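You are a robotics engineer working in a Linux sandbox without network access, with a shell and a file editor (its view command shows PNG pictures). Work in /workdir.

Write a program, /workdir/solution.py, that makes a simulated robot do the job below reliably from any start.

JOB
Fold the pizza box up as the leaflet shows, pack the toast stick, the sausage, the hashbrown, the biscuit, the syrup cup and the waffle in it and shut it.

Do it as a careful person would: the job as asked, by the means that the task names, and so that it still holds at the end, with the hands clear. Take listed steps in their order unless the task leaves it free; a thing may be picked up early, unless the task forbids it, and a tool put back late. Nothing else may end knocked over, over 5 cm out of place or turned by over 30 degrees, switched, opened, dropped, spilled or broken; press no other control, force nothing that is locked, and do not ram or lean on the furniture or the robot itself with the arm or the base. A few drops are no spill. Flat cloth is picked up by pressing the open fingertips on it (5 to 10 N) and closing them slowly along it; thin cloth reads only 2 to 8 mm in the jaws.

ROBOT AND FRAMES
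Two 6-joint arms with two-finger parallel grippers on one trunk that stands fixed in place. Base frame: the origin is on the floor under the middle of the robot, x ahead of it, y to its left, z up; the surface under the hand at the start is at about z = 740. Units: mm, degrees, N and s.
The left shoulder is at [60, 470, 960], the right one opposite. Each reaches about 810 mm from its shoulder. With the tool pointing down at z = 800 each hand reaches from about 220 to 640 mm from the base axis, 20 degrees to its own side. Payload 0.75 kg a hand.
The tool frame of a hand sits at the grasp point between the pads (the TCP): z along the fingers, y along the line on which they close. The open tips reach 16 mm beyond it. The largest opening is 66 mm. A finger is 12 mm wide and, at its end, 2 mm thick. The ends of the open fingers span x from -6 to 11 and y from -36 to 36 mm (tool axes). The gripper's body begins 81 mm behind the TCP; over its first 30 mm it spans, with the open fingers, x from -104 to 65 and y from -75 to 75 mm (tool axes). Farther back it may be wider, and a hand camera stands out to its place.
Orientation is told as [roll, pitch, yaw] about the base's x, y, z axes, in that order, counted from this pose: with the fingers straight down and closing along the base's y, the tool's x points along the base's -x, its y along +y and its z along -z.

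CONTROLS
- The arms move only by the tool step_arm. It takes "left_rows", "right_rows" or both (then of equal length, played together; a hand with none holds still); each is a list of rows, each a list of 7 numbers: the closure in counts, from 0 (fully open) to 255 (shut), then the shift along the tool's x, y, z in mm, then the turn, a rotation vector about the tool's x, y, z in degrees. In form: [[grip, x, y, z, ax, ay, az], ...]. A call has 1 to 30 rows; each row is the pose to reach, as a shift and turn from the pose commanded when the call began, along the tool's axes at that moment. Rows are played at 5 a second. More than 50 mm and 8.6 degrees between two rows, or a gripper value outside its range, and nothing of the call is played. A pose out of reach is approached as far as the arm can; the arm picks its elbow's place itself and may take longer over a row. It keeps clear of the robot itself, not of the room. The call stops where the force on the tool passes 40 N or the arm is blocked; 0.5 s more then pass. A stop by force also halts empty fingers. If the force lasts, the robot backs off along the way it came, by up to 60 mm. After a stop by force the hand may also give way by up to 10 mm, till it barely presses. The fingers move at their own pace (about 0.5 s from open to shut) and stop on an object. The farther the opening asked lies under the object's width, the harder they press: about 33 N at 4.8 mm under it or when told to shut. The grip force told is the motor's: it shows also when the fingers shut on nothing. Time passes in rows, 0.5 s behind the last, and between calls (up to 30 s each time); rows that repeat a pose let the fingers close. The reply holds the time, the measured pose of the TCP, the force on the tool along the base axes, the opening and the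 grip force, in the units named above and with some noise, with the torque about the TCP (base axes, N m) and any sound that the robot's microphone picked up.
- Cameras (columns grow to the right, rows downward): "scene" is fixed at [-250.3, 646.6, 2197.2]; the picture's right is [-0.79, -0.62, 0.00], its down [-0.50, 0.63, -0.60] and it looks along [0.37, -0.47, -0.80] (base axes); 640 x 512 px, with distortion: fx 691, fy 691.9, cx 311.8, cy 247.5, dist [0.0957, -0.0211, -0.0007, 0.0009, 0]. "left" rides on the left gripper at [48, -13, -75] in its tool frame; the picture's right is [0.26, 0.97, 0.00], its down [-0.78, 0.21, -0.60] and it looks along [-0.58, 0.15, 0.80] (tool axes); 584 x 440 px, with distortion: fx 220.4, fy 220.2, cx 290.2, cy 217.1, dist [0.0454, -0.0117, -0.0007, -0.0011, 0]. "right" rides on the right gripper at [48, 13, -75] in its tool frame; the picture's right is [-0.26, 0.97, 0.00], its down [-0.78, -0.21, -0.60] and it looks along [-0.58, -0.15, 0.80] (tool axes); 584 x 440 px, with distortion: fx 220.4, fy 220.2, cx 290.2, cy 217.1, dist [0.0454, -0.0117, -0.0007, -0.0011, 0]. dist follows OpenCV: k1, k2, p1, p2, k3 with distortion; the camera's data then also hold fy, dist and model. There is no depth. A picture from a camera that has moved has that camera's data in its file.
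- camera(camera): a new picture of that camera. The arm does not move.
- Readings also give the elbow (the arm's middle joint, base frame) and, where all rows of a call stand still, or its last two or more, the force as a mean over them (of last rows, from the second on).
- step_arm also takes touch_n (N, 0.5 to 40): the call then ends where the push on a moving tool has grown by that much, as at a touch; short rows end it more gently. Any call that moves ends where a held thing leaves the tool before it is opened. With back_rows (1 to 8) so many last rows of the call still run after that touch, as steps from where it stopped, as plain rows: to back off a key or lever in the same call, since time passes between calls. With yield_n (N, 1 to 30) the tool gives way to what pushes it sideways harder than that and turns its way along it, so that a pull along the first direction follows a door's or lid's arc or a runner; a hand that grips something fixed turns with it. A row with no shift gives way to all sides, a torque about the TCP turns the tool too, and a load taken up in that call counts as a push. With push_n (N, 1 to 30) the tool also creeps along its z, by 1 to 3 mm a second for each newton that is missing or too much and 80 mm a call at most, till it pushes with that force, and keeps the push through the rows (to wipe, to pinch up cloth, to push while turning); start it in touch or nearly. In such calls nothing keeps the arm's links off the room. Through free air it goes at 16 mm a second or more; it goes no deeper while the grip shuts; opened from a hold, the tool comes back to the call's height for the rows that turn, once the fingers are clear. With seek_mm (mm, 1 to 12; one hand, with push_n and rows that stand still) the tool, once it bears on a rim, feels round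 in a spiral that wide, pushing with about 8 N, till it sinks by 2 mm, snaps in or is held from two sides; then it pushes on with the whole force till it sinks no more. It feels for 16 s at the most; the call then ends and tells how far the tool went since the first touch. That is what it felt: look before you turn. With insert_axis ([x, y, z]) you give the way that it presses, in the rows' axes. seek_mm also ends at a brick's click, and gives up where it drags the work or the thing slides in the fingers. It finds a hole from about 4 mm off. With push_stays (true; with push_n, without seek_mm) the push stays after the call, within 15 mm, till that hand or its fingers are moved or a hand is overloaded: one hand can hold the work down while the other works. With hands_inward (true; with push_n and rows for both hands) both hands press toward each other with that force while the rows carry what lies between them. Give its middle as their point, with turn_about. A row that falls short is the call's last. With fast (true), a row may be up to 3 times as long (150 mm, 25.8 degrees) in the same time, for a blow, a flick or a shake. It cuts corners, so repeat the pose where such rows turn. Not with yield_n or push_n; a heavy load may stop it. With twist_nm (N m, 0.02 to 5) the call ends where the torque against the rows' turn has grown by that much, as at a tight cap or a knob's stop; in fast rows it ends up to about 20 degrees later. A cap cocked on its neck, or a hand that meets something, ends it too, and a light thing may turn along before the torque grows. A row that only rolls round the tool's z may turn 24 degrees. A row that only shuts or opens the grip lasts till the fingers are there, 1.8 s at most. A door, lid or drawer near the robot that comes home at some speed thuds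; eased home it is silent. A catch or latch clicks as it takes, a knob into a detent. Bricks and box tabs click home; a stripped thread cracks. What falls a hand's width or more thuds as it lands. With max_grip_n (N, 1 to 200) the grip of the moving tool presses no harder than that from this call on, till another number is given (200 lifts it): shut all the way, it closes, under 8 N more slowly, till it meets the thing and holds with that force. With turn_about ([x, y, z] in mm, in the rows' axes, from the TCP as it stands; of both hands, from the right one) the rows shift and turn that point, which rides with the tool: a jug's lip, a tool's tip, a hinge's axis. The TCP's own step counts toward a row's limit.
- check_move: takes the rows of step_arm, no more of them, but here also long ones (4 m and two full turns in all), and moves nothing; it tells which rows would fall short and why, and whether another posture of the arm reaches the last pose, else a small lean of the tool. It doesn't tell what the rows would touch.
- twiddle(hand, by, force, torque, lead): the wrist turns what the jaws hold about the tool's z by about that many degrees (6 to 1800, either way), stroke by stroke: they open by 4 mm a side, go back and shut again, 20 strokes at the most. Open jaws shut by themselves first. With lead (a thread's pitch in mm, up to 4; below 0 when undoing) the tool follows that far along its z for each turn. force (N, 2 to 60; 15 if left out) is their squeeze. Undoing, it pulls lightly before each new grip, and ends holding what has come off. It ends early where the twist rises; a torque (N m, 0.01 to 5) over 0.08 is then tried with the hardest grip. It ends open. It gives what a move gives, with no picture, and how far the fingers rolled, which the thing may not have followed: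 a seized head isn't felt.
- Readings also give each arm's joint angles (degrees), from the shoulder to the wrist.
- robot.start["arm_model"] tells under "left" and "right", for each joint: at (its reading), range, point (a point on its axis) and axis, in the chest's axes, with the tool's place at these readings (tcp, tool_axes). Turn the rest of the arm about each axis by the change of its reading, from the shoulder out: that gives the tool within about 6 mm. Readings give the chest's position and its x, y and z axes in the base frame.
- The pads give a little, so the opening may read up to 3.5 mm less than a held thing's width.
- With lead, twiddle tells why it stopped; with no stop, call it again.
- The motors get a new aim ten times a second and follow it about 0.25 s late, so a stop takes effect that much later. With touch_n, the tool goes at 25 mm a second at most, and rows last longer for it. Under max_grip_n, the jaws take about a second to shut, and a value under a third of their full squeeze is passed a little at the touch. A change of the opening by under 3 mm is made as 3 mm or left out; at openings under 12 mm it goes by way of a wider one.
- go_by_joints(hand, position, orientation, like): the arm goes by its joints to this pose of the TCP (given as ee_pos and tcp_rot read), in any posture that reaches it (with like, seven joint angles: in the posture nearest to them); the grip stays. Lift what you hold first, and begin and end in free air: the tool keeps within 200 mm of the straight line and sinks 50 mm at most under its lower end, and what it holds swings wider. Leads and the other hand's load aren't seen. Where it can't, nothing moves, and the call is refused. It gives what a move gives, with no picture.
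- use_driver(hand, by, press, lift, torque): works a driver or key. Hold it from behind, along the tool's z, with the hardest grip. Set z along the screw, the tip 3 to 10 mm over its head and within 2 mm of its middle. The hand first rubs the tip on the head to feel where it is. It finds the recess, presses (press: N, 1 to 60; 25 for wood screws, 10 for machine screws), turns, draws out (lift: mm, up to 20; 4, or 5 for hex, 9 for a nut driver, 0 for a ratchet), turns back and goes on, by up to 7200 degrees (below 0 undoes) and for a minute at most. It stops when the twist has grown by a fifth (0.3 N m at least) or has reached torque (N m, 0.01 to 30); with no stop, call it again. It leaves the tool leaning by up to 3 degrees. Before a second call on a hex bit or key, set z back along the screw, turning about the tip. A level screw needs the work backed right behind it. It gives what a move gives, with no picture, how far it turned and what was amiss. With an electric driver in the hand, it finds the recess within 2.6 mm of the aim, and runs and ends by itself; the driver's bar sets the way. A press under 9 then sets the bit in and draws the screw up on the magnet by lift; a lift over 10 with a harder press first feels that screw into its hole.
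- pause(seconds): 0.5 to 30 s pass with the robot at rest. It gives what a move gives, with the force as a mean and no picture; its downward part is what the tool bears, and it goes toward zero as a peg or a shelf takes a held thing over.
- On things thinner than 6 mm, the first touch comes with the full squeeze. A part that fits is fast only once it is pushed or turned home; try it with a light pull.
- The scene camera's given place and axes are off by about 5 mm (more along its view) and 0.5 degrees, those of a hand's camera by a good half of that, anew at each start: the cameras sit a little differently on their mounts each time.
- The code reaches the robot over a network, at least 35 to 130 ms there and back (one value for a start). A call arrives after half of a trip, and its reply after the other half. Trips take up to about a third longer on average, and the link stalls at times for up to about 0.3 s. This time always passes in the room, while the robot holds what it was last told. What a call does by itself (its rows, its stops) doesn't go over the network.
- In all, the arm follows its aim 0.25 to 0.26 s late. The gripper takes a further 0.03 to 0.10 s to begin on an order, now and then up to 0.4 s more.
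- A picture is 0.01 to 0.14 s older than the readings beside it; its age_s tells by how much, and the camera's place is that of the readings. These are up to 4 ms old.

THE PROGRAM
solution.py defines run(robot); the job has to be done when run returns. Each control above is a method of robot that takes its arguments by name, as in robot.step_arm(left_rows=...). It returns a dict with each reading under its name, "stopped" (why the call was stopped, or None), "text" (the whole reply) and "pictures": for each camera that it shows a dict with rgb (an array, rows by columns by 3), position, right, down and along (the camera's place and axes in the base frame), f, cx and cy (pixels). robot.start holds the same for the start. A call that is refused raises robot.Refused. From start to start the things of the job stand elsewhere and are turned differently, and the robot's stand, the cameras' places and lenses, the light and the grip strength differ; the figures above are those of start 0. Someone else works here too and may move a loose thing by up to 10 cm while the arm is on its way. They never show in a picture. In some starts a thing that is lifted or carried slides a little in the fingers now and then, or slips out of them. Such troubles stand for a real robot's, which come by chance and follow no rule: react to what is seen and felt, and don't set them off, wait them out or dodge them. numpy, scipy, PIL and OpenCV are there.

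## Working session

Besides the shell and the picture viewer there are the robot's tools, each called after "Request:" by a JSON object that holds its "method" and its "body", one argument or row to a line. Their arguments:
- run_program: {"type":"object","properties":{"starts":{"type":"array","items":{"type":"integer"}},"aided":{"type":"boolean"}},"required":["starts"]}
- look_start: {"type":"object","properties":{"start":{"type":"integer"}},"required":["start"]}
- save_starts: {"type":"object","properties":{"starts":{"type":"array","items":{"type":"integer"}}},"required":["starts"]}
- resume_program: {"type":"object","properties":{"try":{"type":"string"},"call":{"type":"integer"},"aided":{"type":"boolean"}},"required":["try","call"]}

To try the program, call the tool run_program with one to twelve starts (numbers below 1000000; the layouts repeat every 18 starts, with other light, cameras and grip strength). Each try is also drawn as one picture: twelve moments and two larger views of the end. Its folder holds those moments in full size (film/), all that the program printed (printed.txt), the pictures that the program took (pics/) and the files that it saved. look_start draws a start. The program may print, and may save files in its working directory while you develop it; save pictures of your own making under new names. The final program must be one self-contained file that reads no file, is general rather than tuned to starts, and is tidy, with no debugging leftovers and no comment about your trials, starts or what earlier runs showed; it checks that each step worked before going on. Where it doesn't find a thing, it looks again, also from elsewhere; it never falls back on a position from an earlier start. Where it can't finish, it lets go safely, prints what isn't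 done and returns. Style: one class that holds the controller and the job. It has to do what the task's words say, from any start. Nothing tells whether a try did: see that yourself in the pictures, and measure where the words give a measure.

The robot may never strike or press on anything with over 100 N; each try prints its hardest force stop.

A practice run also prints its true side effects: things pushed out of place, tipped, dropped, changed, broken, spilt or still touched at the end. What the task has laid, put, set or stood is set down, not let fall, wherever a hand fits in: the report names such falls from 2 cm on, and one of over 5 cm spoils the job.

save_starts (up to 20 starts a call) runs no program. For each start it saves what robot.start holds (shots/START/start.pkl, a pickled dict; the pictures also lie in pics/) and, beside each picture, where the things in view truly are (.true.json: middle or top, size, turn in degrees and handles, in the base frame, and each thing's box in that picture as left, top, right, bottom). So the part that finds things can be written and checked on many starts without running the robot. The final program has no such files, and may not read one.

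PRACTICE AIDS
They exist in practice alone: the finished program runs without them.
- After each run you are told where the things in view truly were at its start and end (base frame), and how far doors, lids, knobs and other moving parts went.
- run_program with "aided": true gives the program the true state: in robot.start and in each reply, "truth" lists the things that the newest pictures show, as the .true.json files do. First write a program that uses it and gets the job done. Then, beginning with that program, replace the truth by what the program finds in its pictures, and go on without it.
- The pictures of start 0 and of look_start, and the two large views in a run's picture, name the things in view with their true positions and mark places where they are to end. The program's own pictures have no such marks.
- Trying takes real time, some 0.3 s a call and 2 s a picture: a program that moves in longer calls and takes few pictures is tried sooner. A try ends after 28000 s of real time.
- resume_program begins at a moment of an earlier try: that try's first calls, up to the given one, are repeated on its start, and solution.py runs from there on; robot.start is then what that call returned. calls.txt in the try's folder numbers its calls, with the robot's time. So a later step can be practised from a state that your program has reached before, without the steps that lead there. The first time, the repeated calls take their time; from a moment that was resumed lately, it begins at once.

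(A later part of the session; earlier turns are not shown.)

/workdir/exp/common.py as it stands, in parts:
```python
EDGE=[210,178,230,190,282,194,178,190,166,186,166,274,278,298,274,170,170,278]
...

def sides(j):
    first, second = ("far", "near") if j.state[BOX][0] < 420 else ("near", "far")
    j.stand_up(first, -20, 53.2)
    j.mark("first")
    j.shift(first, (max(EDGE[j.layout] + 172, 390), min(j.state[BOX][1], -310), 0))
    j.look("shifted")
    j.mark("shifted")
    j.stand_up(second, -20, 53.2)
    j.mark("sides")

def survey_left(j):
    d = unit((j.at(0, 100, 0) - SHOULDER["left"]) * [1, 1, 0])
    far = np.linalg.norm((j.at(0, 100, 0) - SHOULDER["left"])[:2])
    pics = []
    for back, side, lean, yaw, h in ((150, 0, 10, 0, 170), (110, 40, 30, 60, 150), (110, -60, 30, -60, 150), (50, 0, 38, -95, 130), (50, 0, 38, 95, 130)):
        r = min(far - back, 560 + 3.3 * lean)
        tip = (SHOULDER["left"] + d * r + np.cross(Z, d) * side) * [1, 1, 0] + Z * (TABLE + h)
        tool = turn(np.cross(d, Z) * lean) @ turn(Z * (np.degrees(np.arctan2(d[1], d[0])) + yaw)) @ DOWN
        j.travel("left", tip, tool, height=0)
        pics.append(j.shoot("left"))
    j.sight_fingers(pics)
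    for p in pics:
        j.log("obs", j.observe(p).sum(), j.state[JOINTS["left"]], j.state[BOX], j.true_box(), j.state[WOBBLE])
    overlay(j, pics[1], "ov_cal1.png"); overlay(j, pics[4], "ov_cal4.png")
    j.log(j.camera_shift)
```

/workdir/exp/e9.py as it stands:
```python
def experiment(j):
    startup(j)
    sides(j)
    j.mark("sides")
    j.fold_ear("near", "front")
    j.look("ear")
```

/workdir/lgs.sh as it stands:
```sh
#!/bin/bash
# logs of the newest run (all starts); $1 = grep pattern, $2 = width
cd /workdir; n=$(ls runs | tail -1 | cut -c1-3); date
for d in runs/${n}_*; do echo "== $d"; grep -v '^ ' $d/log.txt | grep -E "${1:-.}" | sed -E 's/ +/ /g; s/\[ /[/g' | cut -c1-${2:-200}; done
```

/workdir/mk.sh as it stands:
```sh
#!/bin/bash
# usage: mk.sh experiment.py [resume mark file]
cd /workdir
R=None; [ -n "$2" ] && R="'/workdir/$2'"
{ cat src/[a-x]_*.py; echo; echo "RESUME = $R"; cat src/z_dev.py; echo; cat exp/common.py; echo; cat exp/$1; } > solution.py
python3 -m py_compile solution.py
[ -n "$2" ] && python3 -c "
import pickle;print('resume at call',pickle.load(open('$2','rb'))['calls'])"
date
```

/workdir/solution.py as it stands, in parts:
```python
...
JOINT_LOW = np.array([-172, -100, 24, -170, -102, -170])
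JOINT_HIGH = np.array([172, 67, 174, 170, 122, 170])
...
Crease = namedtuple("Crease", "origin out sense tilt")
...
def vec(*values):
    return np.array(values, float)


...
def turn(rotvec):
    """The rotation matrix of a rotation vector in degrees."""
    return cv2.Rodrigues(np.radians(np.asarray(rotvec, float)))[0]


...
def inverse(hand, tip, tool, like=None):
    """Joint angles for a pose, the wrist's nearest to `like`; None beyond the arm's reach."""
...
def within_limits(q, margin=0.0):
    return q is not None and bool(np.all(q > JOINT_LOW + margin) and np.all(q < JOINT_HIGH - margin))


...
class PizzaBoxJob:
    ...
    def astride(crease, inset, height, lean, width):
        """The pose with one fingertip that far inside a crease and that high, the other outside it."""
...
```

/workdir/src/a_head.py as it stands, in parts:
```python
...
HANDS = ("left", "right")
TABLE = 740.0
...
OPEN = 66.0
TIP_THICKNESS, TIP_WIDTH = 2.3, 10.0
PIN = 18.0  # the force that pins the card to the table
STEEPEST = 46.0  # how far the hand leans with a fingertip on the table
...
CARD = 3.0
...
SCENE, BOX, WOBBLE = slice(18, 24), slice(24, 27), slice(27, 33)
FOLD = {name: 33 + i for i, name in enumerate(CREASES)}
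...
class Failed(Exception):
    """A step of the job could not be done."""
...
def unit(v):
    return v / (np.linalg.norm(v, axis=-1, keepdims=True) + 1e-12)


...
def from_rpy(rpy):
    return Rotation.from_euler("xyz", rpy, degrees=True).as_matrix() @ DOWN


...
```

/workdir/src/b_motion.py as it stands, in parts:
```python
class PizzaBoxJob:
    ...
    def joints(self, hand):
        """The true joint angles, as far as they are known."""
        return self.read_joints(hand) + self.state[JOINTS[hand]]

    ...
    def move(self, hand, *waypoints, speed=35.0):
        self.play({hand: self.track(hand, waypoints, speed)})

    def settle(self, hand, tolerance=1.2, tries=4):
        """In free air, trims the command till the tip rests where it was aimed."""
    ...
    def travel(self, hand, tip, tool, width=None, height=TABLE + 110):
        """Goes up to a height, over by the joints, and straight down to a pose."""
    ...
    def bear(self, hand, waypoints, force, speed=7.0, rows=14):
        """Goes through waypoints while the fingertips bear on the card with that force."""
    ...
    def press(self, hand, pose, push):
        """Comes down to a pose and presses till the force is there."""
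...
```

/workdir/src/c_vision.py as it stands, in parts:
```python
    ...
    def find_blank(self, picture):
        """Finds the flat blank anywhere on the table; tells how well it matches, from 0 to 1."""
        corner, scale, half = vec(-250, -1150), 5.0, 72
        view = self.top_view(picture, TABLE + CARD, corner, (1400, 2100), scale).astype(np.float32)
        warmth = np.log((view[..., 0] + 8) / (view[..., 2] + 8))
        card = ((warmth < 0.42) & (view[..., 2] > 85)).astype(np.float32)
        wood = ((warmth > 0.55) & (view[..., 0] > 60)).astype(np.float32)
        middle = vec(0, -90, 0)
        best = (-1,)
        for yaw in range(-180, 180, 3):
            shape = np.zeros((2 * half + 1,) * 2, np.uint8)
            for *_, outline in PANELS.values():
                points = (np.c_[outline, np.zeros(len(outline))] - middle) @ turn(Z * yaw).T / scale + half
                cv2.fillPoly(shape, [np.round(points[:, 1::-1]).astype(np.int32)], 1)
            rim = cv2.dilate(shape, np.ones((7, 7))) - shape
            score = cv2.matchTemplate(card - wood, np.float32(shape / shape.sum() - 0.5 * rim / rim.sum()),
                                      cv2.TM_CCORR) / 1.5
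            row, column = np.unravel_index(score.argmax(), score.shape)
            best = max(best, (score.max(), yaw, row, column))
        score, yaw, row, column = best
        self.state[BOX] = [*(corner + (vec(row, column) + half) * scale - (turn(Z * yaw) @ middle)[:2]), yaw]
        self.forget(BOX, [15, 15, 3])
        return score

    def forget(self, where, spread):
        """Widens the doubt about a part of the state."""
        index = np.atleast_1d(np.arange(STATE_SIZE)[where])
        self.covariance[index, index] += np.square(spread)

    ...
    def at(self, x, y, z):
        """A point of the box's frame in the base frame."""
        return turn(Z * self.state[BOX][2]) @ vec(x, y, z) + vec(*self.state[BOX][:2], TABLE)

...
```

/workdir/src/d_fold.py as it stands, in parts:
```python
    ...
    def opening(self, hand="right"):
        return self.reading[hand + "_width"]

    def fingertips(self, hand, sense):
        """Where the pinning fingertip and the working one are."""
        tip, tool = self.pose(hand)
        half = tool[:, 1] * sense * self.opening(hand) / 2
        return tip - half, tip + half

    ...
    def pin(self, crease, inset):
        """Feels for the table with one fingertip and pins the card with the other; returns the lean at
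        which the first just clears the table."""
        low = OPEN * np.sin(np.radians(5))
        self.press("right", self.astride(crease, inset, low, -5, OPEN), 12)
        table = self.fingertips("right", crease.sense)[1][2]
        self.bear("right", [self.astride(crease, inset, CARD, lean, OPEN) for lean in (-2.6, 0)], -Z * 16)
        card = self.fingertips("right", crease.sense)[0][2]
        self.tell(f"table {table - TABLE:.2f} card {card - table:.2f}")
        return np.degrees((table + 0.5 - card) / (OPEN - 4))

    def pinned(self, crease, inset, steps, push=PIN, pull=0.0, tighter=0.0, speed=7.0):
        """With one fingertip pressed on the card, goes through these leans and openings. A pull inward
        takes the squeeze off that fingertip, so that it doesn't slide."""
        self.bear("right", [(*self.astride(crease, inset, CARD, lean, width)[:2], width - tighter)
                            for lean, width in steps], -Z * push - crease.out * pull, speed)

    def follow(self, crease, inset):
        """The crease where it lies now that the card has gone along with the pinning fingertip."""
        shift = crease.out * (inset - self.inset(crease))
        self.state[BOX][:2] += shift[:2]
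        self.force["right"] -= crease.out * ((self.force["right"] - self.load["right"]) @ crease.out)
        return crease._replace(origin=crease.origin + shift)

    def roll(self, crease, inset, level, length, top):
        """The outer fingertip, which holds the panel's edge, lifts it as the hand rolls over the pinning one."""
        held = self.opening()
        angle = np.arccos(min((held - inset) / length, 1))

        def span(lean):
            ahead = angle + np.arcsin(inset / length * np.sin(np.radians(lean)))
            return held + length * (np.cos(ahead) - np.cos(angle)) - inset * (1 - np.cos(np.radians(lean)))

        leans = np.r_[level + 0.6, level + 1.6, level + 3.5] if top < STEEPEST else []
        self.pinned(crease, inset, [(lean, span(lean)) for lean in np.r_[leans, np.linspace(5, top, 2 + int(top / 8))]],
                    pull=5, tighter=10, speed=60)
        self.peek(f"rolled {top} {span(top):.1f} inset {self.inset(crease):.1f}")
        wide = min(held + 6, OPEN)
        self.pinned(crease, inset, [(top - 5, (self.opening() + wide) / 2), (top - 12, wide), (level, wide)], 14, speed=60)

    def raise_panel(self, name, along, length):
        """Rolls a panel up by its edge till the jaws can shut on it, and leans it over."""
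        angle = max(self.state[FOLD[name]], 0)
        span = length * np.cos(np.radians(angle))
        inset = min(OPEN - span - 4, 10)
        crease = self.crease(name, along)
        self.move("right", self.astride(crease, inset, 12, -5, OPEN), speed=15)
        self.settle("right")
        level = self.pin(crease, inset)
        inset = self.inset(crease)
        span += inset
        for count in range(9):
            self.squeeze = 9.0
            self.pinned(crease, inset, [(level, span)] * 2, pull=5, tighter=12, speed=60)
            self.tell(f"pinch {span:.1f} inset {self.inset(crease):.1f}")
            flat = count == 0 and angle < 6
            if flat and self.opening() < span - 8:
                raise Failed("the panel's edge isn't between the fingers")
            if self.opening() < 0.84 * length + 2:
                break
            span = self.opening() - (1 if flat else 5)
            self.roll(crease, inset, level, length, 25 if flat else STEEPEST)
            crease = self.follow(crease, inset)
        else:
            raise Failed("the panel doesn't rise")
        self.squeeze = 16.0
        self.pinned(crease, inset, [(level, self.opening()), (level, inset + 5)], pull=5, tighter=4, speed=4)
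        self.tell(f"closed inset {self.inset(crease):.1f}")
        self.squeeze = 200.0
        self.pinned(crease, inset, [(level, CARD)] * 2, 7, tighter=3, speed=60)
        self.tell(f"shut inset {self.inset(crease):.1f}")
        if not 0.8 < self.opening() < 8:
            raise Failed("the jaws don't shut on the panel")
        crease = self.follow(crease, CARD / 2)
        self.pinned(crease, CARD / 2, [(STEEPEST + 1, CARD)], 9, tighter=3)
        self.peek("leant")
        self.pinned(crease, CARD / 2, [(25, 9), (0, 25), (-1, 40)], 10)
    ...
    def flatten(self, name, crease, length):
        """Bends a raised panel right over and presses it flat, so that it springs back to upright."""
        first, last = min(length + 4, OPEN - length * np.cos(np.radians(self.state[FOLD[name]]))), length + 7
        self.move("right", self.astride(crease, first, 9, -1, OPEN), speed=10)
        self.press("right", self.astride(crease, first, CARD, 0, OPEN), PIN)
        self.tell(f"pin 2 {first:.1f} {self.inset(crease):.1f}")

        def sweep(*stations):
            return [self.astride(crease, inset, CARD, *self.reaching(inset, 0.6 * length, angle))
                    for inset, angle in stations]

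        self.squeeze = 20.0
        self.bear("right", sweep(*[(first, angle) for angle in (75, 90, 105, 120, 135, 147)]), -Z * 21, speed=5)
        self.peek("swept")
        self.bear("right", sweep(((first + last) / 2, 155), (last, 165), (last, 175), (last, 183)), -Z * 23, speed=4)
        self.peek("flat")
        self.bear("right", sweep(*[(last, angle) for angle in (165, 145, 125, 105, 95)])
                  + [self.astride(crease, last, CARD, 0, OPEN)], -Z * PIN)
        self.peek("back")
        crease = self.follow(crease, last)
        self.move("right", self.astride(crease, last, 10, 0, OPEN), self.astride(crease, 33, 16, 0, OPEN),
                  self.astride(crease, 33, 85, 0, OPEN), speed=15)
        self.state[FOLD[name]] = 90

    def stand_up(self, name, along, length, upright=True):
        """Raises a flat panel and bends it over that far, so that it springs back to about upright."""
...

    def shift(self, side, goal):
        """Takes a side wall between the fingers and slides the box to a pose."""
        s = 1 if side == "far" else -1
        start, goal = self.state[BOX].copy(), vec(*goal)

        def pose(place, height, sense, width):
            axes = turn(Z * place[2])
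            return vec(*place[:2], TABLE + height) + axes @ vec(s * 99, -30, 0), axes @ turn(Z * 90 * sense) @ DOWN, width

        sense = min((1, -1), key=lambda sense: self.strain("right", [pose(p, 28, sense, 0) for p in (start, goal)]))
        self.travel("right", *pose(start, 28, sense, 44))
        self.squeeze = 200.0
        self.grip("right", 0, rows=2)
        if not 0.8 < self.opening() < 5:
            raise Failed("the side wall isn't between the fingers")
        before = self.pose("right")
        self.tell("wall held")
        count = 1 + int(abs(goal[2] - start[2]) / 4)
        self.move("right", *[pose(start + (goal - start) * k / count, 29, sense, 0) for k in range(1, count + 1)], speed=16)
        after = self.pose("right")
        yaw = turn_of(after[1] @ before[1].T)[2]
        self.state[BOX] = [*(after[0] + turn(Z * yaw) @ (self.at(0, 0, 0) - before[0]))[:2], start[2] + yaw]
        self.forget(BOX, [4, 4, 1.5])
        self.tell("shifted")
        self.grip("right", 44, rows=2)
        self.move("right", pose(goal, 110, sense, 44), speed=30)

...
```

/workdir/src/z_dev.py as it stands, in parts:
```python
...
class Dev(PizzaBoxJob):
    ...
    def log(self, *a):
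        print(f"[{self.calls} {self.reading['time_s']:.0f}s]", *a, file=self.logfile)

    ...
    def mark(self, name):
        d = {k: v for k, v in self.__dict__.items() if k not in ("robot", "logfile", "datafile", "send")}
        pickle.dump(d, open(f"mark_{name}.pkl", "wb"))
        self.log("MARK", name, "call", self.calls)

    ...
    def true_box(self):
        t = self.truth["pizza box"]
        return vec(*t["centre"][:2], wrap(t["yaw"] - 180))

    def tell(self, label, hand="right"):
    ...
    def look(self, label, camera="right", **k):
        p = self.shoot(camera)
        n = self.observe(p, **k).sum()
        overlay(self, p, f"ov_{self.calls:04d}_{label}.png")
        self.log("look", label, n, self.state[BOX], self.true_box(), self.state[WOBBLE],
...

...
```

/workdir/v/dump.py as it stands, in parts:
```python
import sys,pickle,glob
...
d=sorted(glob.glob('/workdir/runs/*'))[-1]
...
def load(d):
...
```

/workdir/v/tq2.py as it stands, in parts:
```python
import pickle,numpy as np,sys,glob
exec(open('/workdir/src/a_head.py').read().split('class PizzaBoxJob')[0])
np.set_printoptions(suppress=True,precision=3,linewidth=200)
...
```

```bash
cd /workdir && cat runs/036_start8/log.txt | sed -E 's/ +/ /g; s/\[ /[/g' | cut -c1-170
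```

```text
[17 28s] look hover 93 [345.6 -326.2 13.8] [347. -325. 14.] [-0.1 0.1 -0. -0. -0. -0. ] {}
[20 32s] table 2.02 card 2.33 tip [119.4 -17.5 4.3] err [-0.9 2.5 -0.3] w 65.9 gf 0.1 F [-0.6 1.1 14. ] box (347, -325, 741, 14, 0) 
[21 34s] pinch tip [117.6 -17.4 3.2] err [-0.3 2.6 -0.4] w 61.4 gf 7.4 F [6. 0.1 17.8] box (347, -325, 741, 14, 0) 
[23 35s] row [146.7 -17.4 2.5] [85.3 -18.2 4.3] w 61.4 cmd 51.4 gf 6.7 F [9. 1.1 12.9] [345.0, -325.0, 741.0] 0 
[24 36s] row [146.1 -17.4 3.6] [84.7 -18.2 4.1] w 61.4 cmd 51.4 gf 6.6 F [8.1 1.1 13.7] [345.0, -326.0, 741.0] 0 far=1
[25 36s] row [145.6 -17.3 5.8] [84.6 -18.1 4.3] w 61.0 cmd 51.3 gf 5.7 F [8.4 0.9 13. ] [345.0, -326.0, 741.0] 0 far=4
[26 37s] row [145.2 -17.5 8.8] [84.3 -18.3 4.3] w 61.0 cmd 51.2 gf 5.9 F [7.9 1.7 13.7] [345.0, -326.0, 741.0] 0 far=7
[27 39s] row [143.7 -17.5 14.6] [83.8 -18.3 4.6] w 60.7 cmd 50.8 gf 9.4 F [8.8 1.3 14.8] [344.0, -326.0, 741.0] 0 far=13
[28 40s] row [132.7 -18. 16.3] [84.1 -18.3 4.4] w 50.0 cmd 50.4 gf 0.0 F [0.2 1.9 19.1] [345.0, -326.0, 741.0] 0 
[29 41s] row [131.2 -17.8 20.6] [83.8 -18.1 4.6] w 50.0 cmd 50.0 gf 0.0 F [-0.5 1.5 18.1] [345.0, -326.0, 741.0] 0 
[30 42s] row [129. -18. 25.1] [83.4 -18. 4.8] w 50.0 cmd 49.4 gf 0.1 F [-2.2 1.8 18.5] [345.0, -326.0, 741.0] 0 
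[31 42s] row [128.8 -17.7 25.1] [83.5 -18.1 4.9] w 49.6 cmd 49.4 gf 0.0 F [-2.6 1.3 19. ] [345.0, -326.0, 741.0] 0 
[32 43s] row [128.8 -17.6 25. ] [83.4 -18.1 4.9] w 49.6 cmd 49.4 gf 0.1 F [-4.8 0.5 20.1] [345.0, -326.0, 741.0] 0 
[32 43s] rolled 25 59.4 inset 12.7 tip [106.1 -17.8 15. ] err [-7.3 2.2 -2.9] w 49.6 gf 0.1 F [-4.8 0.5 20.1] box (345, -326, 741, 14, 0) 
[33 44s] row [137.6 -16.8 23.3] [83.7 -18.1 4.6] w 57.0 cmd 57.8 gf 0.0 F [-4.1 -0.5 19.8] [345.0, -326.0, 741.0] 0 
[34 45s] row [147.3 -16.3 18.1] [83.7 -17.9 4.3] w 65.1 cmd 66.0 gf 0.0 F [-2.4 -0.7 21.1] [344.0, -326.0, 741.0] 0 
[35 46s] row [149. -16.3 10.2] [83.8 -18. 4.3] w 65.5 cmd 66.0 gf 0.0 F [-1.6 0.1 18.9] [344.0, -326.0, 741.0] 0 
[36 47s] row [149.8 -16.4 1.6] [84.4 -17.8 4.1] w 65.5 cmd 66.0 gf 0.0 F [-2.9 -1.2 18.8] [344.0, -326.0, 741.0] 0 
[37 48s] row [149.7 -16.4 1.7] [84.3 -17.8 4.3] w 65.5 cmd 66.0 gf 0.1 F [-3.9 -1.8 20.2] [344.0, -326.0, 741.0] 0 
[38 48s] row [149.7 -16.3 1.6] [84.3 -17.8 4.2] w 65.5 cmd 66.0 gf 0.0 F [-0.8 -0.3 14.6] [344.0, -326.0, 741.0] 0 
[38 48s] MARK end call 38
```

```bash
cd /workdir && cat > v/map.py <<'E'
import sys,numpy as np
sys.path.insert(0,'/workdir')
import solution as S
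from solution import *
J=S.PizzaBoxJob
def cost(poses):
    q=None; worst=0; info=None; qs=[]
    for tip,tool,_ in poses:
        q=inverse('right',tip,tool,like=q)
        if not within_limits(q,4): return 999
        qs.append(q)
    qs=np.array(qs); room=np.minimum(qs-JOINT_LOW,JOINT_HIGH-qs)
    return (np.maximum(20-room,0).sum(1)+2*np.maximum(20-abs(qs[:,4]),0)).max()
print('phi  '+' '.join(f'{r:6d}' for r in range(160,620,40)))
for phi in range(0,181,15):
    s=f'{phi:4d} '
    for rho in range(160,620,40):
        o=vec(60+rho*np.cos(.3),-470+rho*np.sin(.3),740); out=turn(Z*(phi+17.2))@X
        best=min((cost([J.astride(Crease(o,out,se,t),5,3,l,50) for l in (-5,10,20,28,36,47)])+abs(t)/3,t) for se in (1,-1) for t in (0,10,-10,18,-18))
        s+=' %3d/%2d'%(best[0],abs(best[1])) if best[0]<900 else '      -'
    print(s)
E
python3 v/map.py
```

```text
phi     160    200    240    280    320    360    400    440    480    520    560    600
   0       -      -  17/18  11/18   6/18   6/18   6/18   6/18   9/18  15/10      -      -
  15   19/18  15/18  10/18   6/18   3/10   3/10   3/10   3/10   6/10  15/10      -      -
  30   13/18   8/18   5/10   3/10   3/10   3/10   3/10   0/ 0   0/ 0   8/ 0  18/10      -
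  45    7/18   4/10   3/10   2/ 0   0/ 0   0/ 0   0/ 0   0/ 0   0/ 0   6/10  14/10      -
  60    6/18   3/10   1/ 0   0/ 0   0/ 0   0/ 0   0/ 0   0/ 0   0/ 0   3/10   9/18  18/18
  75    3/10   2/ 0   0/ 0   0/ 0   0/ 0   0/ 0   0/ 0   0/ 0   0/ 0   3/10   7/18  14/18
  90    3/10   2/ 0   0/ 0   0/ 0   0/ 0   0/ 0   0/ 0   0/ 0   3/10   7/18  12/18  20/18
 105    3/10   3/10   0/ 0   0/ 0   0/ 0   0/ 0   0/ 0   3/10   7/18  13/18  20/18      -
 120    5/10   3/10   3/10   0/ 0   0/ 0   0/ 0   2/ 0   7/10  12/18  19/18      -      -
 135    6/18   3/10   3/10   0/ 0   0/ 0   0/ 0   5/ 0  12/18  19/18      -      -      -
 150    8/18   3/10   3/10   3/10   0/ 0   2/ 0   8/ 0  17/18      -      -      -      -
 165   12/18   6/18   3/10   3/10   0/ 0   4/ 0  12/10      -      -      -      -      -
 180   16/18   9/18   6/18   3/10   0/ 0   4/ 0  16/ 0      -      -      -      -      -
```

```bash
cd /workdir && python3 - <<'E'
s=open('src/d_fold.py').read()
old=s[s.index("    def raise_panel("):s.index("        self.squeeze = 16.0")]
new='''    def raise_panel(self, name, along, length):
        """Rolls a panel up by its edge till the jaws can shut on it, and leans it over."""
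        angle = max(self.state[FOLD[name]], 0)
        span = length * np.cos(np.radians(angle))
        inset = min(OPEN - span - 4, 10)
        crease = self.crease(name, along)
        tilt, crease = crease.tilt, crease._replace(tilt=0)
        self.move("right", self.astride(crease, inset, 12, -5, OPEN), speed=15)
        self.settle("right")
        level = self.pin(crease, inset)
        inset = self.inset(crease)
        span += inset
        for count in range(9):
            flat = angle < 6
            self.squeeze = 10.0
            self.pinned(crease, inset, [(level, span)] * 2 + [(level - 1.2, span)] * 2 * flat, pull=4, tighter=12, speed=60)
            self.tell(f"pinch {span:.1f} inset {self.inset(crease):.1f}")
            if flat and self.opening() < span - 8:
                raise Failed("the panel's edge isn't between the fingers")
            if self.opening() < 0.84 * length + 2:
                break
            span = self.opening() - (1 if flat else 5)
            if self.roll(crease, inset, level, length, 25 if flat else STEEPEST) and flat:
                angle, crease = 10, crease._replace(tilt=tilt)
            crease = self.follow(crease, inset)
        else:
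            raise Failed("the panel doesn't rise")
        crease = crease._replace(tilt=tilt)
'''
s=s.replace(old,new)
s=s.replace('''        wide = min(held + 6, OPEN)
''','''        kept = self.opening() > span(top) - 7
        wide = min(held + 6, OPEN)
''')
s=s.replace('''(level, wide)], 14, speed=60)
''','''(level, wide)], 14, speed=60)
        return kept
''')
s=s.replace("pull=5, tighter=10, speed=60","pull=4, tighter=10, speed=60").replace("pull=5, tighter=4","pull=4, tighter=4")
old=s[s.index("    def follow("):s.index("    def roll(")]
new='''    def follow(self, crease, inset):
        """The crease where it lies now that the card has gone along with the pinning fingertip."""
        shift = (self.fingertips("right", crease.sense)[0] + crease.out * inset - crease.origin) * [1, 1, 0]
        self.state[BOX][:2] += (crease.out * (shift @ crease.out))[:2]
        self.force["right"][:2] = self.load["right"][:2]
        return crease._replace(origin=crease.origin + shift)

'''
s=s.replace(old,new)
s=s.replace('''    def shift(self''','''    def drag(self, *goals):
        """Presses both fingertips on the middle of the flat blank and slides it through these places."""
        start = self.at(0, 0, 0)

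        def pose(height, place=start):
            return self.at(0, -85, CARD + height) + (vec(*place[:2], TABLE) - start), from_rpy([0, 0, 0]), OPEN

        self.travel("right", *pose(10))
        self.press("right", pose(0), 12)
        before = self.pose("right")[0]
        self.bear("right", [pose(0, goal) for goal in goals], -Z * 12, speed=12)
        self.state[BOX][:2] += (self.pose("right")[0] - before)[:2]
        self.forget(BOX, [6, 6, 2])
        self.move("right", (self.pose("right")[0] + Z * 10, *pose(0)[1:]), speed=5)

    def shift(self''')
open('src/d_fold.py','w').write(s)
s=open('exp/common.py').read()
old=s[s.index("def sides("):s.index("def survey_left")]
new='''def sides(j):
    x, y, _ = j.state[BOX]
    goal = max(EDGE[j.layout] + 172, 390), min(y, -320)
    if np.hypot(goal[0] - x, goal[1] - y) > 15:
        j.drag((x, goal[1]), goal)
        j.log("dragged", j.state[BOX], j.true_box())
    j.mark("dragged")
    j.stand_up("near", -20, 53.2)
    j.mark("first")
    j.shift("near", (*goal, -4))
    j.look("shifted")
    j.mark("shifted")
    j.stand_up("far", -20, 53.2)
    j.mark("sides")

'''
s=s.replace(old,new)
open('exp/common.py','w').write(s)
E
./mk.sh e9.py
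```

```text
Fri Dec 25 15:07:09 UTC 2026
```

Request:
{"method": "run_program", "body": {
  "starts": [8,12],
  "aided": true
}}

```text
start 8: the program ran to its end; ended at 34 s after 19 calls; force stops 1, the hardest at 40 N; side effects: go box is still touched; picture: runs/037_start8/film.png
truly, at the start (base frame, mm): pizza box middle [347.0, -325.0, 741.0], turned -166.0 degrees; toast stick middle [320.0, -27.0, 762.0], turned -24.0 degrees; pizza box inside top [347.0, -327.0, 743.0], turned -166.0 degrees; sausage middle [338.0, 32.0, 762.0], turned -29.0 degrees; hashbrown middle [342.0, 119.0, 760.0], turned 62.0 degrees; biscuit middle [423.0, 79.0, 764.0], turned -26.0 degrees; syrup cup middle [384.0, 204.0, 763.0], turned -26.0 degrees; waffle middle [461.0, 157.0, 760.0], turned -23.0 degrees; serving board middle [371.0, 76.0, 746.0], turned -26.0 degrees; pizza box wall top middle [309.0, -172.0, 741.0], turned to -0.0 degrees (shut 90.0, open 0.0); pizza box front wall middle [316.0, -201.0, 741.0], turned to -0.0 degrees (shut 90.0, open 0.0); pizza box inner wall middle [302.0, -143.0, 741.0], turned to 0.0 degrees (shut 90.0, open 0.0); pizza box right front ear middle [197.0, -231.0, 741.0], turned to -0.0 degrees (shut 90.0, open 0.0); pizza box left front ear middle [436.0, -172.0, 741.0], turned to -0.0 degrees (shut 90.0, open 0.0); pizza box right side middle [227.0, -355.0, 741.0], turned to 0.0 degrees (shut 90.0, open 0.0); pizza box left side middle [466.0, -296.0, 741.0], turned to 0.0 degrees (shut 90.0, open 0.0)
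truly, at the end (base frame, mm): pizza box middle [354.0, -326.0, 741.0], turned -165.0 degrees; toast stick middle [321.0, -26.0, 762.0], turned -24.0 degrees; pizza box inside top [354.0, -327.0, 743.0], turned -165.0 degrees; sausage middle [338.0, 32.0, 762.0], turned -29.0 degrees; hashbrown middle [342.0, 119.0, 760.0], turned 62.0 degrees; biscuit middle [423.0, 79.0, 764.0], turned -26.0 degrees; syrup cup middle [384.0, 204.0, 763.0], turned -26.0 degrees; waffle middle [461.0, 157.0, 760.0], turned -23.0 degrees; pizza box back wall middle [388.0, -449.0, 742.0], turned to 0.1 degrees (shut 90.0, open 0.0); pizza box left back ear middle [506.0, -416.0, 742.0], turned to 0.1 degrees (shut 90.0, open 0.0); pizza box left side middle [472.0, -293.0, 742.0], turned to 0.2 degrees (shut 90.0, open 0.0); pizza box right side middle [235.0, -358.0, 742.0], turned to 0.2 degrees (shut 90.0, open 0.0); pizza box lid middle [420.0, -568.0, 742.0], turned to -0.1 degrees (shut 90.0, open 0.0); pizza box left lid wing middle [530.0, -541.0, 742.0], turned to 0.0 degrees (shut 90.0, open 0.0); pizza box right lid wing middle [312.0, -601.0, 742.0], turned to 0.0 degrees (shut 90.0, open 0.0); pizza box front wall middle [319.0, -202.0, 742.0], turned to 0.1 degrees (shut 90.0, open 0.0)
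truly, parts that move: pizza box wall top turns from 90 (shut) to 0 (open) degrees: -0 at the start, -0 to -0 on the way, -0 at the end; pizza box front wall turns from 90 (shut) to 0 (open) degrees: -0 at the start, -0 to 0.1 on the way, 0.1 at the end; pizza box inner wall turns from 90 (shut) to 0 (open) degrees: 0 at the start, 0 to 0 on the way, 0 at the end; pizza box right front ear turns from 90 (shut) to 0 (open) degrees: -0 at the start, -0 to -0 on the way, -0 at the end; pizza box left front ear turns from 90 (shut) to 0 (open) degrees: -0 at the start, -0 to -0 on the way, -0 at the end; pizza box right side turns from 90 (shut) to 0 (open) degrees: 0 at the start, 0 to 0.2 on the way, 0.2 at the end; pizza box left side turns from 90 (shut) to 0 (open) degrees: 0 at the start, 0 to 0.2 on the way, 0.2 at the end; pizza box right lid wing turns from 90 (shut) to 0 (open) degrees: 0 at the start, 0 to 0 on the way, 0 at the end
on the tool passed its limit at 40 N (the readings are from after the stop); the commanded pose is now the measured one

start 12: the program ran to its end; ended at 68 s after 35 calls; force stops 1, the hardest at 40 N; side effects: go box right side is still touched; picture: runs/037_start12/film.png
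truly, at the start (base frame, mm): pizza box middle [543.0, -251.0, 741.0], turned -175.0 degrees; toast stick middle [453.0, 91.0, 762.0], turned -35.0 degrees; pizza box inside top [543.0, -253.0, 743.0], turned -175.0 degrees; sausage middle [481.0, 145.0, 762.0], turned -40.0 degrees; hashbrown middle [501.0, 230.0, 760.0], turned 51.0 degrees; biscuit middle [573.0, 176.0, 764.0], turned -37.0 degrees; syrup cup middle [558.0, 306.0, 763.0], turned -37.0 degrees; waffle middle [625.0, 246.0, 760.0], turned -34.0 degrees; pizza box right front ear middle [410.0, -134.0, 741.0], turned to -0.0 degrees (shut 90.0, open 0.0); serving board middle [522.0, 183.0, 746.0], turned -37.0 degrees; pizza box inner wall middle [528.0, -64.0, 741.0], turned to -0.0 degrees (shut 90.0, open 0.0); pizza box wall top middle [531.0, -94.0, 741.0], turned to -0.0 degrees (shut 90.0, open 0.0); pizza box front wall middle [533.0, -123.0, 741.0], turned to -0.0 degrees (shut 90.0, open 0.0); pizza box right side middle [420.0, -261.0, 741.0], turned to 0.0 degrees (shut 90.0, open 0.0); pizza box left front ear middle [656.0, -114.0, 741.0], turned to -0.0 degrees (shut 90.0, open 0.0); pizza box right back ear middle [431.0, -388.0, 741.0], turned to 0.0 degrees (shut 90.0, open 0.0)
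truly, at the end (base frame, mm): pizza box middle [488.0, -303.0, 741.0], turned -178.0 degrees; toast stick middle [453.0, 91.0, 762.0], turned -35.0 degrees; pizza box inside top [488.0, -305.0, 743.0], turned -178.0 degrees; sausage middle [481.0, 145.0, 762.0], turned -40.0 degrees; hashbrown middle [501.0, 230.0, 760.0], turned 51.0 degrees; biscuit middle [573.0, 176.0, 764.0], turned -37.0 degrees; syrup cup middle [558.0, 306.0, 763.0], turned -37.0 degrees; waffle middle [625.0, 246.0, 760.0], turned -34.0 degrees; pizza box right side middle [368.0, -308.0, 753.0], turned to 26.7 degrees (shut 90.0, open 0.0); pizza box right back ear middle [373.0, -435.0, 753.0], turned to 0.2 degrees (shut 90.0, open 0.0); pizza box right front ear middle [363.0, -180.0, 753.0], turned to 0.2 degrees (shut 90.0, open 0.0); pizza box back wall middle [493.0, -431.0, 741.0], turned to 0.1 degrees (shut 90.0, open 0.0); pizza box front wall middle [483.0, -175.0, 742.0], turned to 0.3 degrees (shut 90.0, open 0.0); pizza box wall top middle [482.0, -145.0, 742.0], turned to -0.0 degrees (shut 90.0, open 0.0); pizza box inner wall middle [481.0, -116.0, 742.0], turned to 0.0 degrees (shut 90.0, open 0.0); pizza box right lid wing middle [385.0, -562.0, 742.0], turned to 0.2 degrees (shut 90.0, open 0.0)
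truly, parts that move: pizza box right front ear turns from 90 (shut) to 0 (open) degrees: -0 at the start, -0 to 0.2 on the way, 0.2 at the end; pizza box inner wall turns from 90 (shut) to 0 (open) degrees: -0 at the start, -0 to -0 on the way, 0 at the end; pizza box wall top turns from 90 (shut) to 0 (open) degrees: -0 at the start, -0 to -0 on the way, -0 at the end; pizza box front wall turns from 90 (shut) to 0 (open) degrees: -0 at the start, -0 to 0.3 on the way, 0.3 at the end; pizza box right side turns from 90 (shut) to 0 (open) degrees: 0 at the start, 0 to 56.5 on the way, 26.7 at the end; pizza box left front ear turns from 90 (shut) to 0 (open) degrees: -0 at the start, -0 to -0 on the way, -0 at the end; pizza box right back ear turns from 90 (shut) to 0 (open) degrees: 0 at the start, 0 to 0.2 on the way, 0.2 at the end; pizza box right lid wing turns from 90 (shut) to 0 (open) degrees: 0 at the start, 0 to 0.2 on the way, 0.2 at the end
on the tool passed its limit at 40 N (the readings are from after the stop); the commanded pose is now the measured one
```

```bash
cd /workdir && ./lgs.sh 'crease|dragged|rolled|leant|raised|pin 2|swept|flat|back|stood|ear o|Fail|Error|NOTE' 170
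```

```text
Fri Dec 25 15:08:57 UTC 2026
== runs/037_start12
[19 39s] dragged [453.3 -320.5 4.3] [482. -304. 3.]
[19 39s] MARK dragged call 19
[19 39s] crease near 1 0
[28 56s] rolled 25 50.2 inset 3.9 tip [-115.5 -18.2 13.6] err [-3.2 1.8 -1. ] w 50.8 gf 7.9 F [-6.1 -0.6 17.7] box (485, -303, 741, 3, 0) near=29
[31 62s] rolled 46.0 45.7 inset 6.7 tip [-107.2 -18. 20.4] err [-1.7 1. -0.7] w 49.9 gf 9.0 F [-7.5 -1.3 22. ] box (485, -303, 741, 3, 0) near=56
[34 67s] NOTE ['stops so far: 1, the hardest at 40 N', 'stopped in row 5 (right hand): the force on the tool passed its limit at 40 N (the readings are from after the sto
[35 68s] NOTE ['stops so far: 1, the hardest at 40 N']
[35 68s] Traceback (most recent call last):
<run_path>.Failed: the arm stopped short: stopped in row 5 (right hand): the force on the tool passed its limit at 40 N (the readings are from after the stop); the comman
== runs/037_start8
[18 34s] NOTE ['stops so far: 1, the hardest at 40 N', 'stopped in row 4 (right hand): the force on the tool passed its limit at 40 N (the readings are from after the sto
[19 34s] NOTE ['stops so far: 1, the hardest at 40 N']
[19 34s] Traceback (most recent call last):
<run_path>.Failed: the arm stopped short: stopped in row 4 (right hand): the force on the tool passed its limit at 40 N (the readings are from after the stop); the comman
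```

```bash
cd /workdir && python3 v/dump.py 26 35 right 037_start8 | cut -c1-200;  python3 v/dump.py 26 70 right 037_start12 | cut -c1-200; grep -h NOTE runs/037*/log.txt | cut -c1-150; grep -E "look|table" runs/037_start12/log.txt | cut -c1-160
```

```text
30.8 n21 -y [ 364.2 -441.9   13.3] +y [ 364.2 -376.    13.4] lean 0.1/-0.0 w 65.9 gf 0.1 F [-1.1  0.6 -1.5] ff [0. 0. 0.] tr [ 0  1  1  0 -1  0] q4 32
32.2 n4 -y [ 363.1 -442.4    3. ] +y [ 362.8 -376.5    3.2] lean 0.1/-0.0 w 65.9 gf 0.0 F [-2.  -0.8 13.5] ff [  0.   0. -12.] tr [ 0  1  0  0 -1  0] q4 30
33.6 n7 -y [ 374.3 -442.     3.7] +y [ 371.3 -376.2    3.5] lean -0.2/-0.0 w 65.9 gf 0.0 F [ 1.4 -0.3  5.7] ff [ -0.2   0.  -10.8] tr [-1  1 -1  0  1 -1] q4 33
26.5 n5 -y [ 496.  -364.7   68.8] +y [ 430.2 -369.4   69. ] lean 0.1/0.0 w 66.0 gf 0.2 F [ 3.3  1.7 -0.3] ff [0. 0. 0.] tr [0 0 0 0 0 0] q4 52
32.7 n21 -y [ 541.7 -366.8   13.4] +y [ 541.7 -300.8   13.3] lean -0.1/0.0 w 66.0 gf 0.1 F [-1.5 -0.6  0.5] ff [0. 0. 0.] tr [ 0  1  1  0 -1  0] q4 57
34.1 n4 -y [ 540.7 -366.9    2.4] +y [ 540.  -301.5    2.2] lean -0.2/-0.0 w 65.4 gf 0.1 F [-4.2 -1.9 12.1] ff [  0.   0. -12.] tr [ 0  1  0  0 -1  0] q4 57
38.0 n16 -y [ 455.3 -439.4    2.5] +y [ 456.6 -373.4    2.5] lean 0.1/-0.0 w 66.0 gf 0.2 F [ 3.4 -0.3  7.4] ff [ -1.4  -0.2 -11.9] tr [ 1 -1  1  0 -1  1] q4 41
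39.4 n4 -y [ 453.4 -440.3   11.1] +y [ 453.4 -374.3   10.9] lean -0.2/-0.0 w 66.0 gf 0.0 F [-0.5 -0.6 -1.2] ff [0. 0. 0.] tr [-1 -1  1  0  1 -1] q4 42
44.2 n21 -y [ 365.9 -346.4   40.7] +y [ 300.4 -351.7   35. ] lean -5.0/-5.0 w 66.0 gf 0.0 F [-1.1 -0.2  0.1] ff [0. 0. 0.] tr [ 0  1  1 -1 -1  1] q4 29
46.3 n5 -y [ 390.2 -327.1   13.8] +y [ 324.6 -330.     8. ] lean -5.0/-5.0 w 66.0 gf 0.0 F [ 0.7 -0.6  0.9] ff [0. 0. 0.] tr [ 1  1 -1 -1 -1  1] q4 27
47.5 n3 -y [ 388.6 -326.7   11.3] +y [ 323.  -329.5    5.2] lean -5.3/-5.0 w 66.0 gf 0.0 F [-0.2 -0.7 -0.6] ff [0. 0. 0.] tr [ 1  1  1  0 -1  0] q4 26
48.9 n4 -y [ 387.2 -327.8    4.7] +y [ 321.5 -330.8   -0.7] lean -4.8/-5.0 w 66.0 gf 0.0 F [-4.1 -0.6 18. ] ff [  0.   0. -12.] tr [ 0  1  0 -1 -1  1] q4 25
50.1 n3 -y [ 387.1 -327.8    4.6] +y [ 321.4 -330.7   -0.6] lean -4.5/-5.0 w 66.0 gf 0.0 F [-2.1 -0.3  9.2] ff [-1.3  0.  -7.2] tr [0 0 0 0 0 0] q4 25
51.5 n4 -y [ 387.1 -327.7    2.3] +y [ 321.5 -330.6    2.4] lean 0.1/-0.0 w 65.7 gf 0.2 F [-2.7 -1.4 12.8] ff [ -1.6   0.  -13.4] tr [-1  1 -1  1  1 -1] q4 32
53.3 n6 -y [ 380.5 -328.1    2. ] +y [ 328.2 -330.3   -0.8] lean -3.0/-3.4 w 52.4 gf 10.5 F [-7.9 -1.2 21.9] ff [  1.8   0.2 -18. ] tr [0 0 0 0 0 0] q4 27
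55.9 n10 -y [ 384.  -325.5    2.6] +y [ 338.2 -327.5   24.6] lean 25.6/25.0 w 50.8 gf 7.9 F [-6.1 -0.9 17.7] ff [  0.6   0.2 -14.9] tr [-1  1 -1  1  1 -1] q4 67
57.9 n7 -y [ 384.4 -326.3    2. ] +y [ 325.6 -328.9   -0.1] lean -2.0/-2.2 w 58.9 gf 0.2 F [-0.2 -0.1 11.6] ff [ -3.7   0.  -11.1] tr [ 1 -1  1 -1 -1  1] q4 29
59.3 n4 -y [ 383.1 -326.3    2.2] +y [ 332.4 -328.5    0.4] lean -2.0/-2.2 w 50.8 gf 8.8 F [-3.3  0.3 11.2] ff [  4.    0.2 -17. ] tr [0 0 0 0 0 0] q4 29
61.7 n9 -y [ 384.1 -325.2    2.4] +y [ 349.5 -326.9   38.3] lean 46.0/46.0 w 49.9 gf 9.0 F [-7.4 -1.6 22. ] ff [  4.    0.2 -22.5] tr [-1  1 -1  1  1 -1] q4 93
64.1 n9 -y [ 384.5 -325.9    2.2] +y [ 327.9 -327.9   -0.3] lean -2.5/-2.2 w 56.7 gf 0.2 F [ 0.7 -1.1 12.4] ff [ -1.    0.  -15.3] tr [ 1 -1  1 -1 -1  1] q4 28
65.5 n4 -y [ 384.3 -325.7    2.3] +y [ 338.8 -327.6    0.3] lean -2.5/-2.2 w 45.6 gf 8.5 F [-2.1 -0.4 13.5] ff [  4.    0.2 -20.6] tr [0 0 0 0 0 0] q4 29
67.0 n8 -y [ 385.3 -325.     3.3] +y [ 342.3 -326.8    1.9] lean -1.8/-2.2 w 43.1 gf 12.8 F [-2.3 -0.6 10.4] ff [  4.2   0.2 -24.2] tr [-1  1 -1  1  1 -1] q4 30
[34 67s] NOTE ['stops so far: 1, the hardest at 40 N', 'stopped in row 5 (right hand): the force on the tool passed its limit at 40 N (the readings ar
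[35 68s] NOTE ['stops so far: 1, the hardest at 40 N']
[18 34s] NOTE ['stops so far: 1, the hardest at 40 N', 'stopped in row 4 (right hand): the force on the tool passed its limit at 40 N (the readings ar
[19 34s] NOTE ['stops so far: 1, the hardest at 40 N']
[21 44s] look hover 117 [ 475.8 -303.4    2.4] [ 482. -304.    3.] [-0.   0.   0.3  0.1 -0.  -0. ] {}
[26 52s] table -0.63 card 2.91 tip [-122.4  -20.6    2.3] err [-1.7 -0.6 -0.7] w 65.7 gf 0.2 F [-2.8 -1.3 12.8] box (482, -304, 741, 3, 0) 
```

```bash
cd /workdir && python3 - <<'E'
s=open('src/d_fold.py').read()
old=s[s.index("    def raise_panel("):s.index("        self.squeeze = 16.0")]
new='''    def raise_panel(self, name, along, length):
        """Rolls a panel up by its edge till the jaws can shut on it, and leans it over."""
        inset = min(OPEN - length - 4, 10)
        crease = self.crease(name, along)
        tilt, crease = crease.tilt, crease._replace(tilt=0)
        self.move("right", self.astride(crease, inset, 12, -5, OPEN), speed=15)
        self.settle("right")
        level = self.pin(crease, inset)
        inset = self.inset(crease)
        span, lifted = length + inset, False
        for count in range(11):
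            self.squeeze = 9.0
            self.pinned(crease, inset, [(level, span)] * 2, pull=4, tighter=12, speed=60)
            self.tell(f"pinch {span:.1f} inset {self.inset(crease):.1f}")
            if self.opening() < 0.84 * length + 2:
                break
            if count == 3 and not lifted:
                raise Failed("the panel's edge slips off the fingertip")
            touching, span = self.opening() > span - 10, self.opening() - (5 if lifted else 1)
            if touching:
                if self.roll(crease, inset, level, length, STEEPEST if lifted else 25):
                    lifted, crease = True, crease._replace(tilt=tilt)
                crease = self.follow(crease, inset)
        else:
            raise Failed("the panel doesn't rise")
        crease = crease._replace(tilt=tilt)
'''
s=s.replace(old,new)
s=s.replace("(table + 0.5 - card)","(table + 0.2 - card)")
s=s.replace("for lean in (-2.6, 0)], -Z * 16)","for lean in (-2.6, 0)], -Z * PIN)")
s=s.replace("(level, wide)], 14, speed=60)","(level, wide)], 13, speed=60)")
s=s.replace('''        self.press("right", pose(0), 12)
        before = self.pose("right")[0]
        self.bear("right", [pose(0, goal) for goal in goals], -Z * 12, speed=12)
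''','''        self.press("right", pose(0), 10)
        before = self.pose("right")[0]
        for goal in goals:
            way = pose(0, goal)[0] - self.pose("right")[0]
            if np.linalg.norm(way) > 8:
                self.bear("right", [pose(0, goal)], unit(way) * 3.5 - Z * 10, speed=8, rows=7)
''')
s=s.replace("self.forget(BOX, [6, 6, 2])\n        self.move(\"right\", (self.pose","self.forget(BOX, [15, 15, 3])\n        self.move(\"right\", (self.pose")
s=s.replace("-Z * 21, speed=5)","-Z * 18, speed=5)").replace("-Z * 23, speed=4)","-Z * 20, speed=4)")
s=s.replace('''    def shift(self''','''    def retreat(self, hand):
        """Lets go and lifts the hand clear, without digging a fingertip in."""
        self.squeeze = 200.0
        self.aim[hand], self.force[hand], self.effort[hand] = self.joints(hand), np.zeros(3), np.zeros(6)
        tip, tool = self.pose(hand)
        wide = np.clip(self.opening(hand) + 10, 25, OPEN)
        tip = tip + Z * (3 + (wide - self.opening(hand)) / 2 * abs(tool[2, 1]))
        clear = tip - tool[:, 2] * max(TABLE + 95 - tip[2], 0) / max(-tool[2, 2], 0.7)
        self.move(hand, (tip, tool, wide), speed=6)
        self.move(hand, (clear, tool), speed=20)

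    def attempt(self, step, *arguments, tries=4):
        """Does a step; where it goes wrong, lets go, finds the box anew and tries again."""
        for count in range(tries):
            try:
                return step(*arguments)
            except Failed as trouble:
                self.log("RETRY", step.__name__, arguments, trouble)
                for hand in HANDS:
                    if self.pose(hand)[0][2] < TABLE + 90:
                        self.retreat(hand)
                if count == tries - 1:
                    raise
                self.forget(BOX, [10, 10, 4])
                self.look("again")

    def shift(self''')
open('src/d_fold.py','w').write(s)
s=open('src/a_head.py').read()
s=s.replace("PIN = 18.0","PIN = 15.0")
open('src/a_head.py','w').write(s)
s=open('exp/common.py').read()
s=s.replace('j.stand_up("near", -20, 53.2)','j.attempt(j.stand_up, "near", -20, 53.2)').replace('j.stand_up("far", -20, 53.2)','j.attempt(j.stand_up, "far", -20, 53.2)')
s=s.replace('j.drag((x, goal[1]), goal)','j.attempt(j.drag, (x, goal[1]), goal)')
open('exp/common.py','w').write(s)
E
./mk.sh e9.py
```

```text
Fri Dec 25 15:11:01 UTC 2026
```

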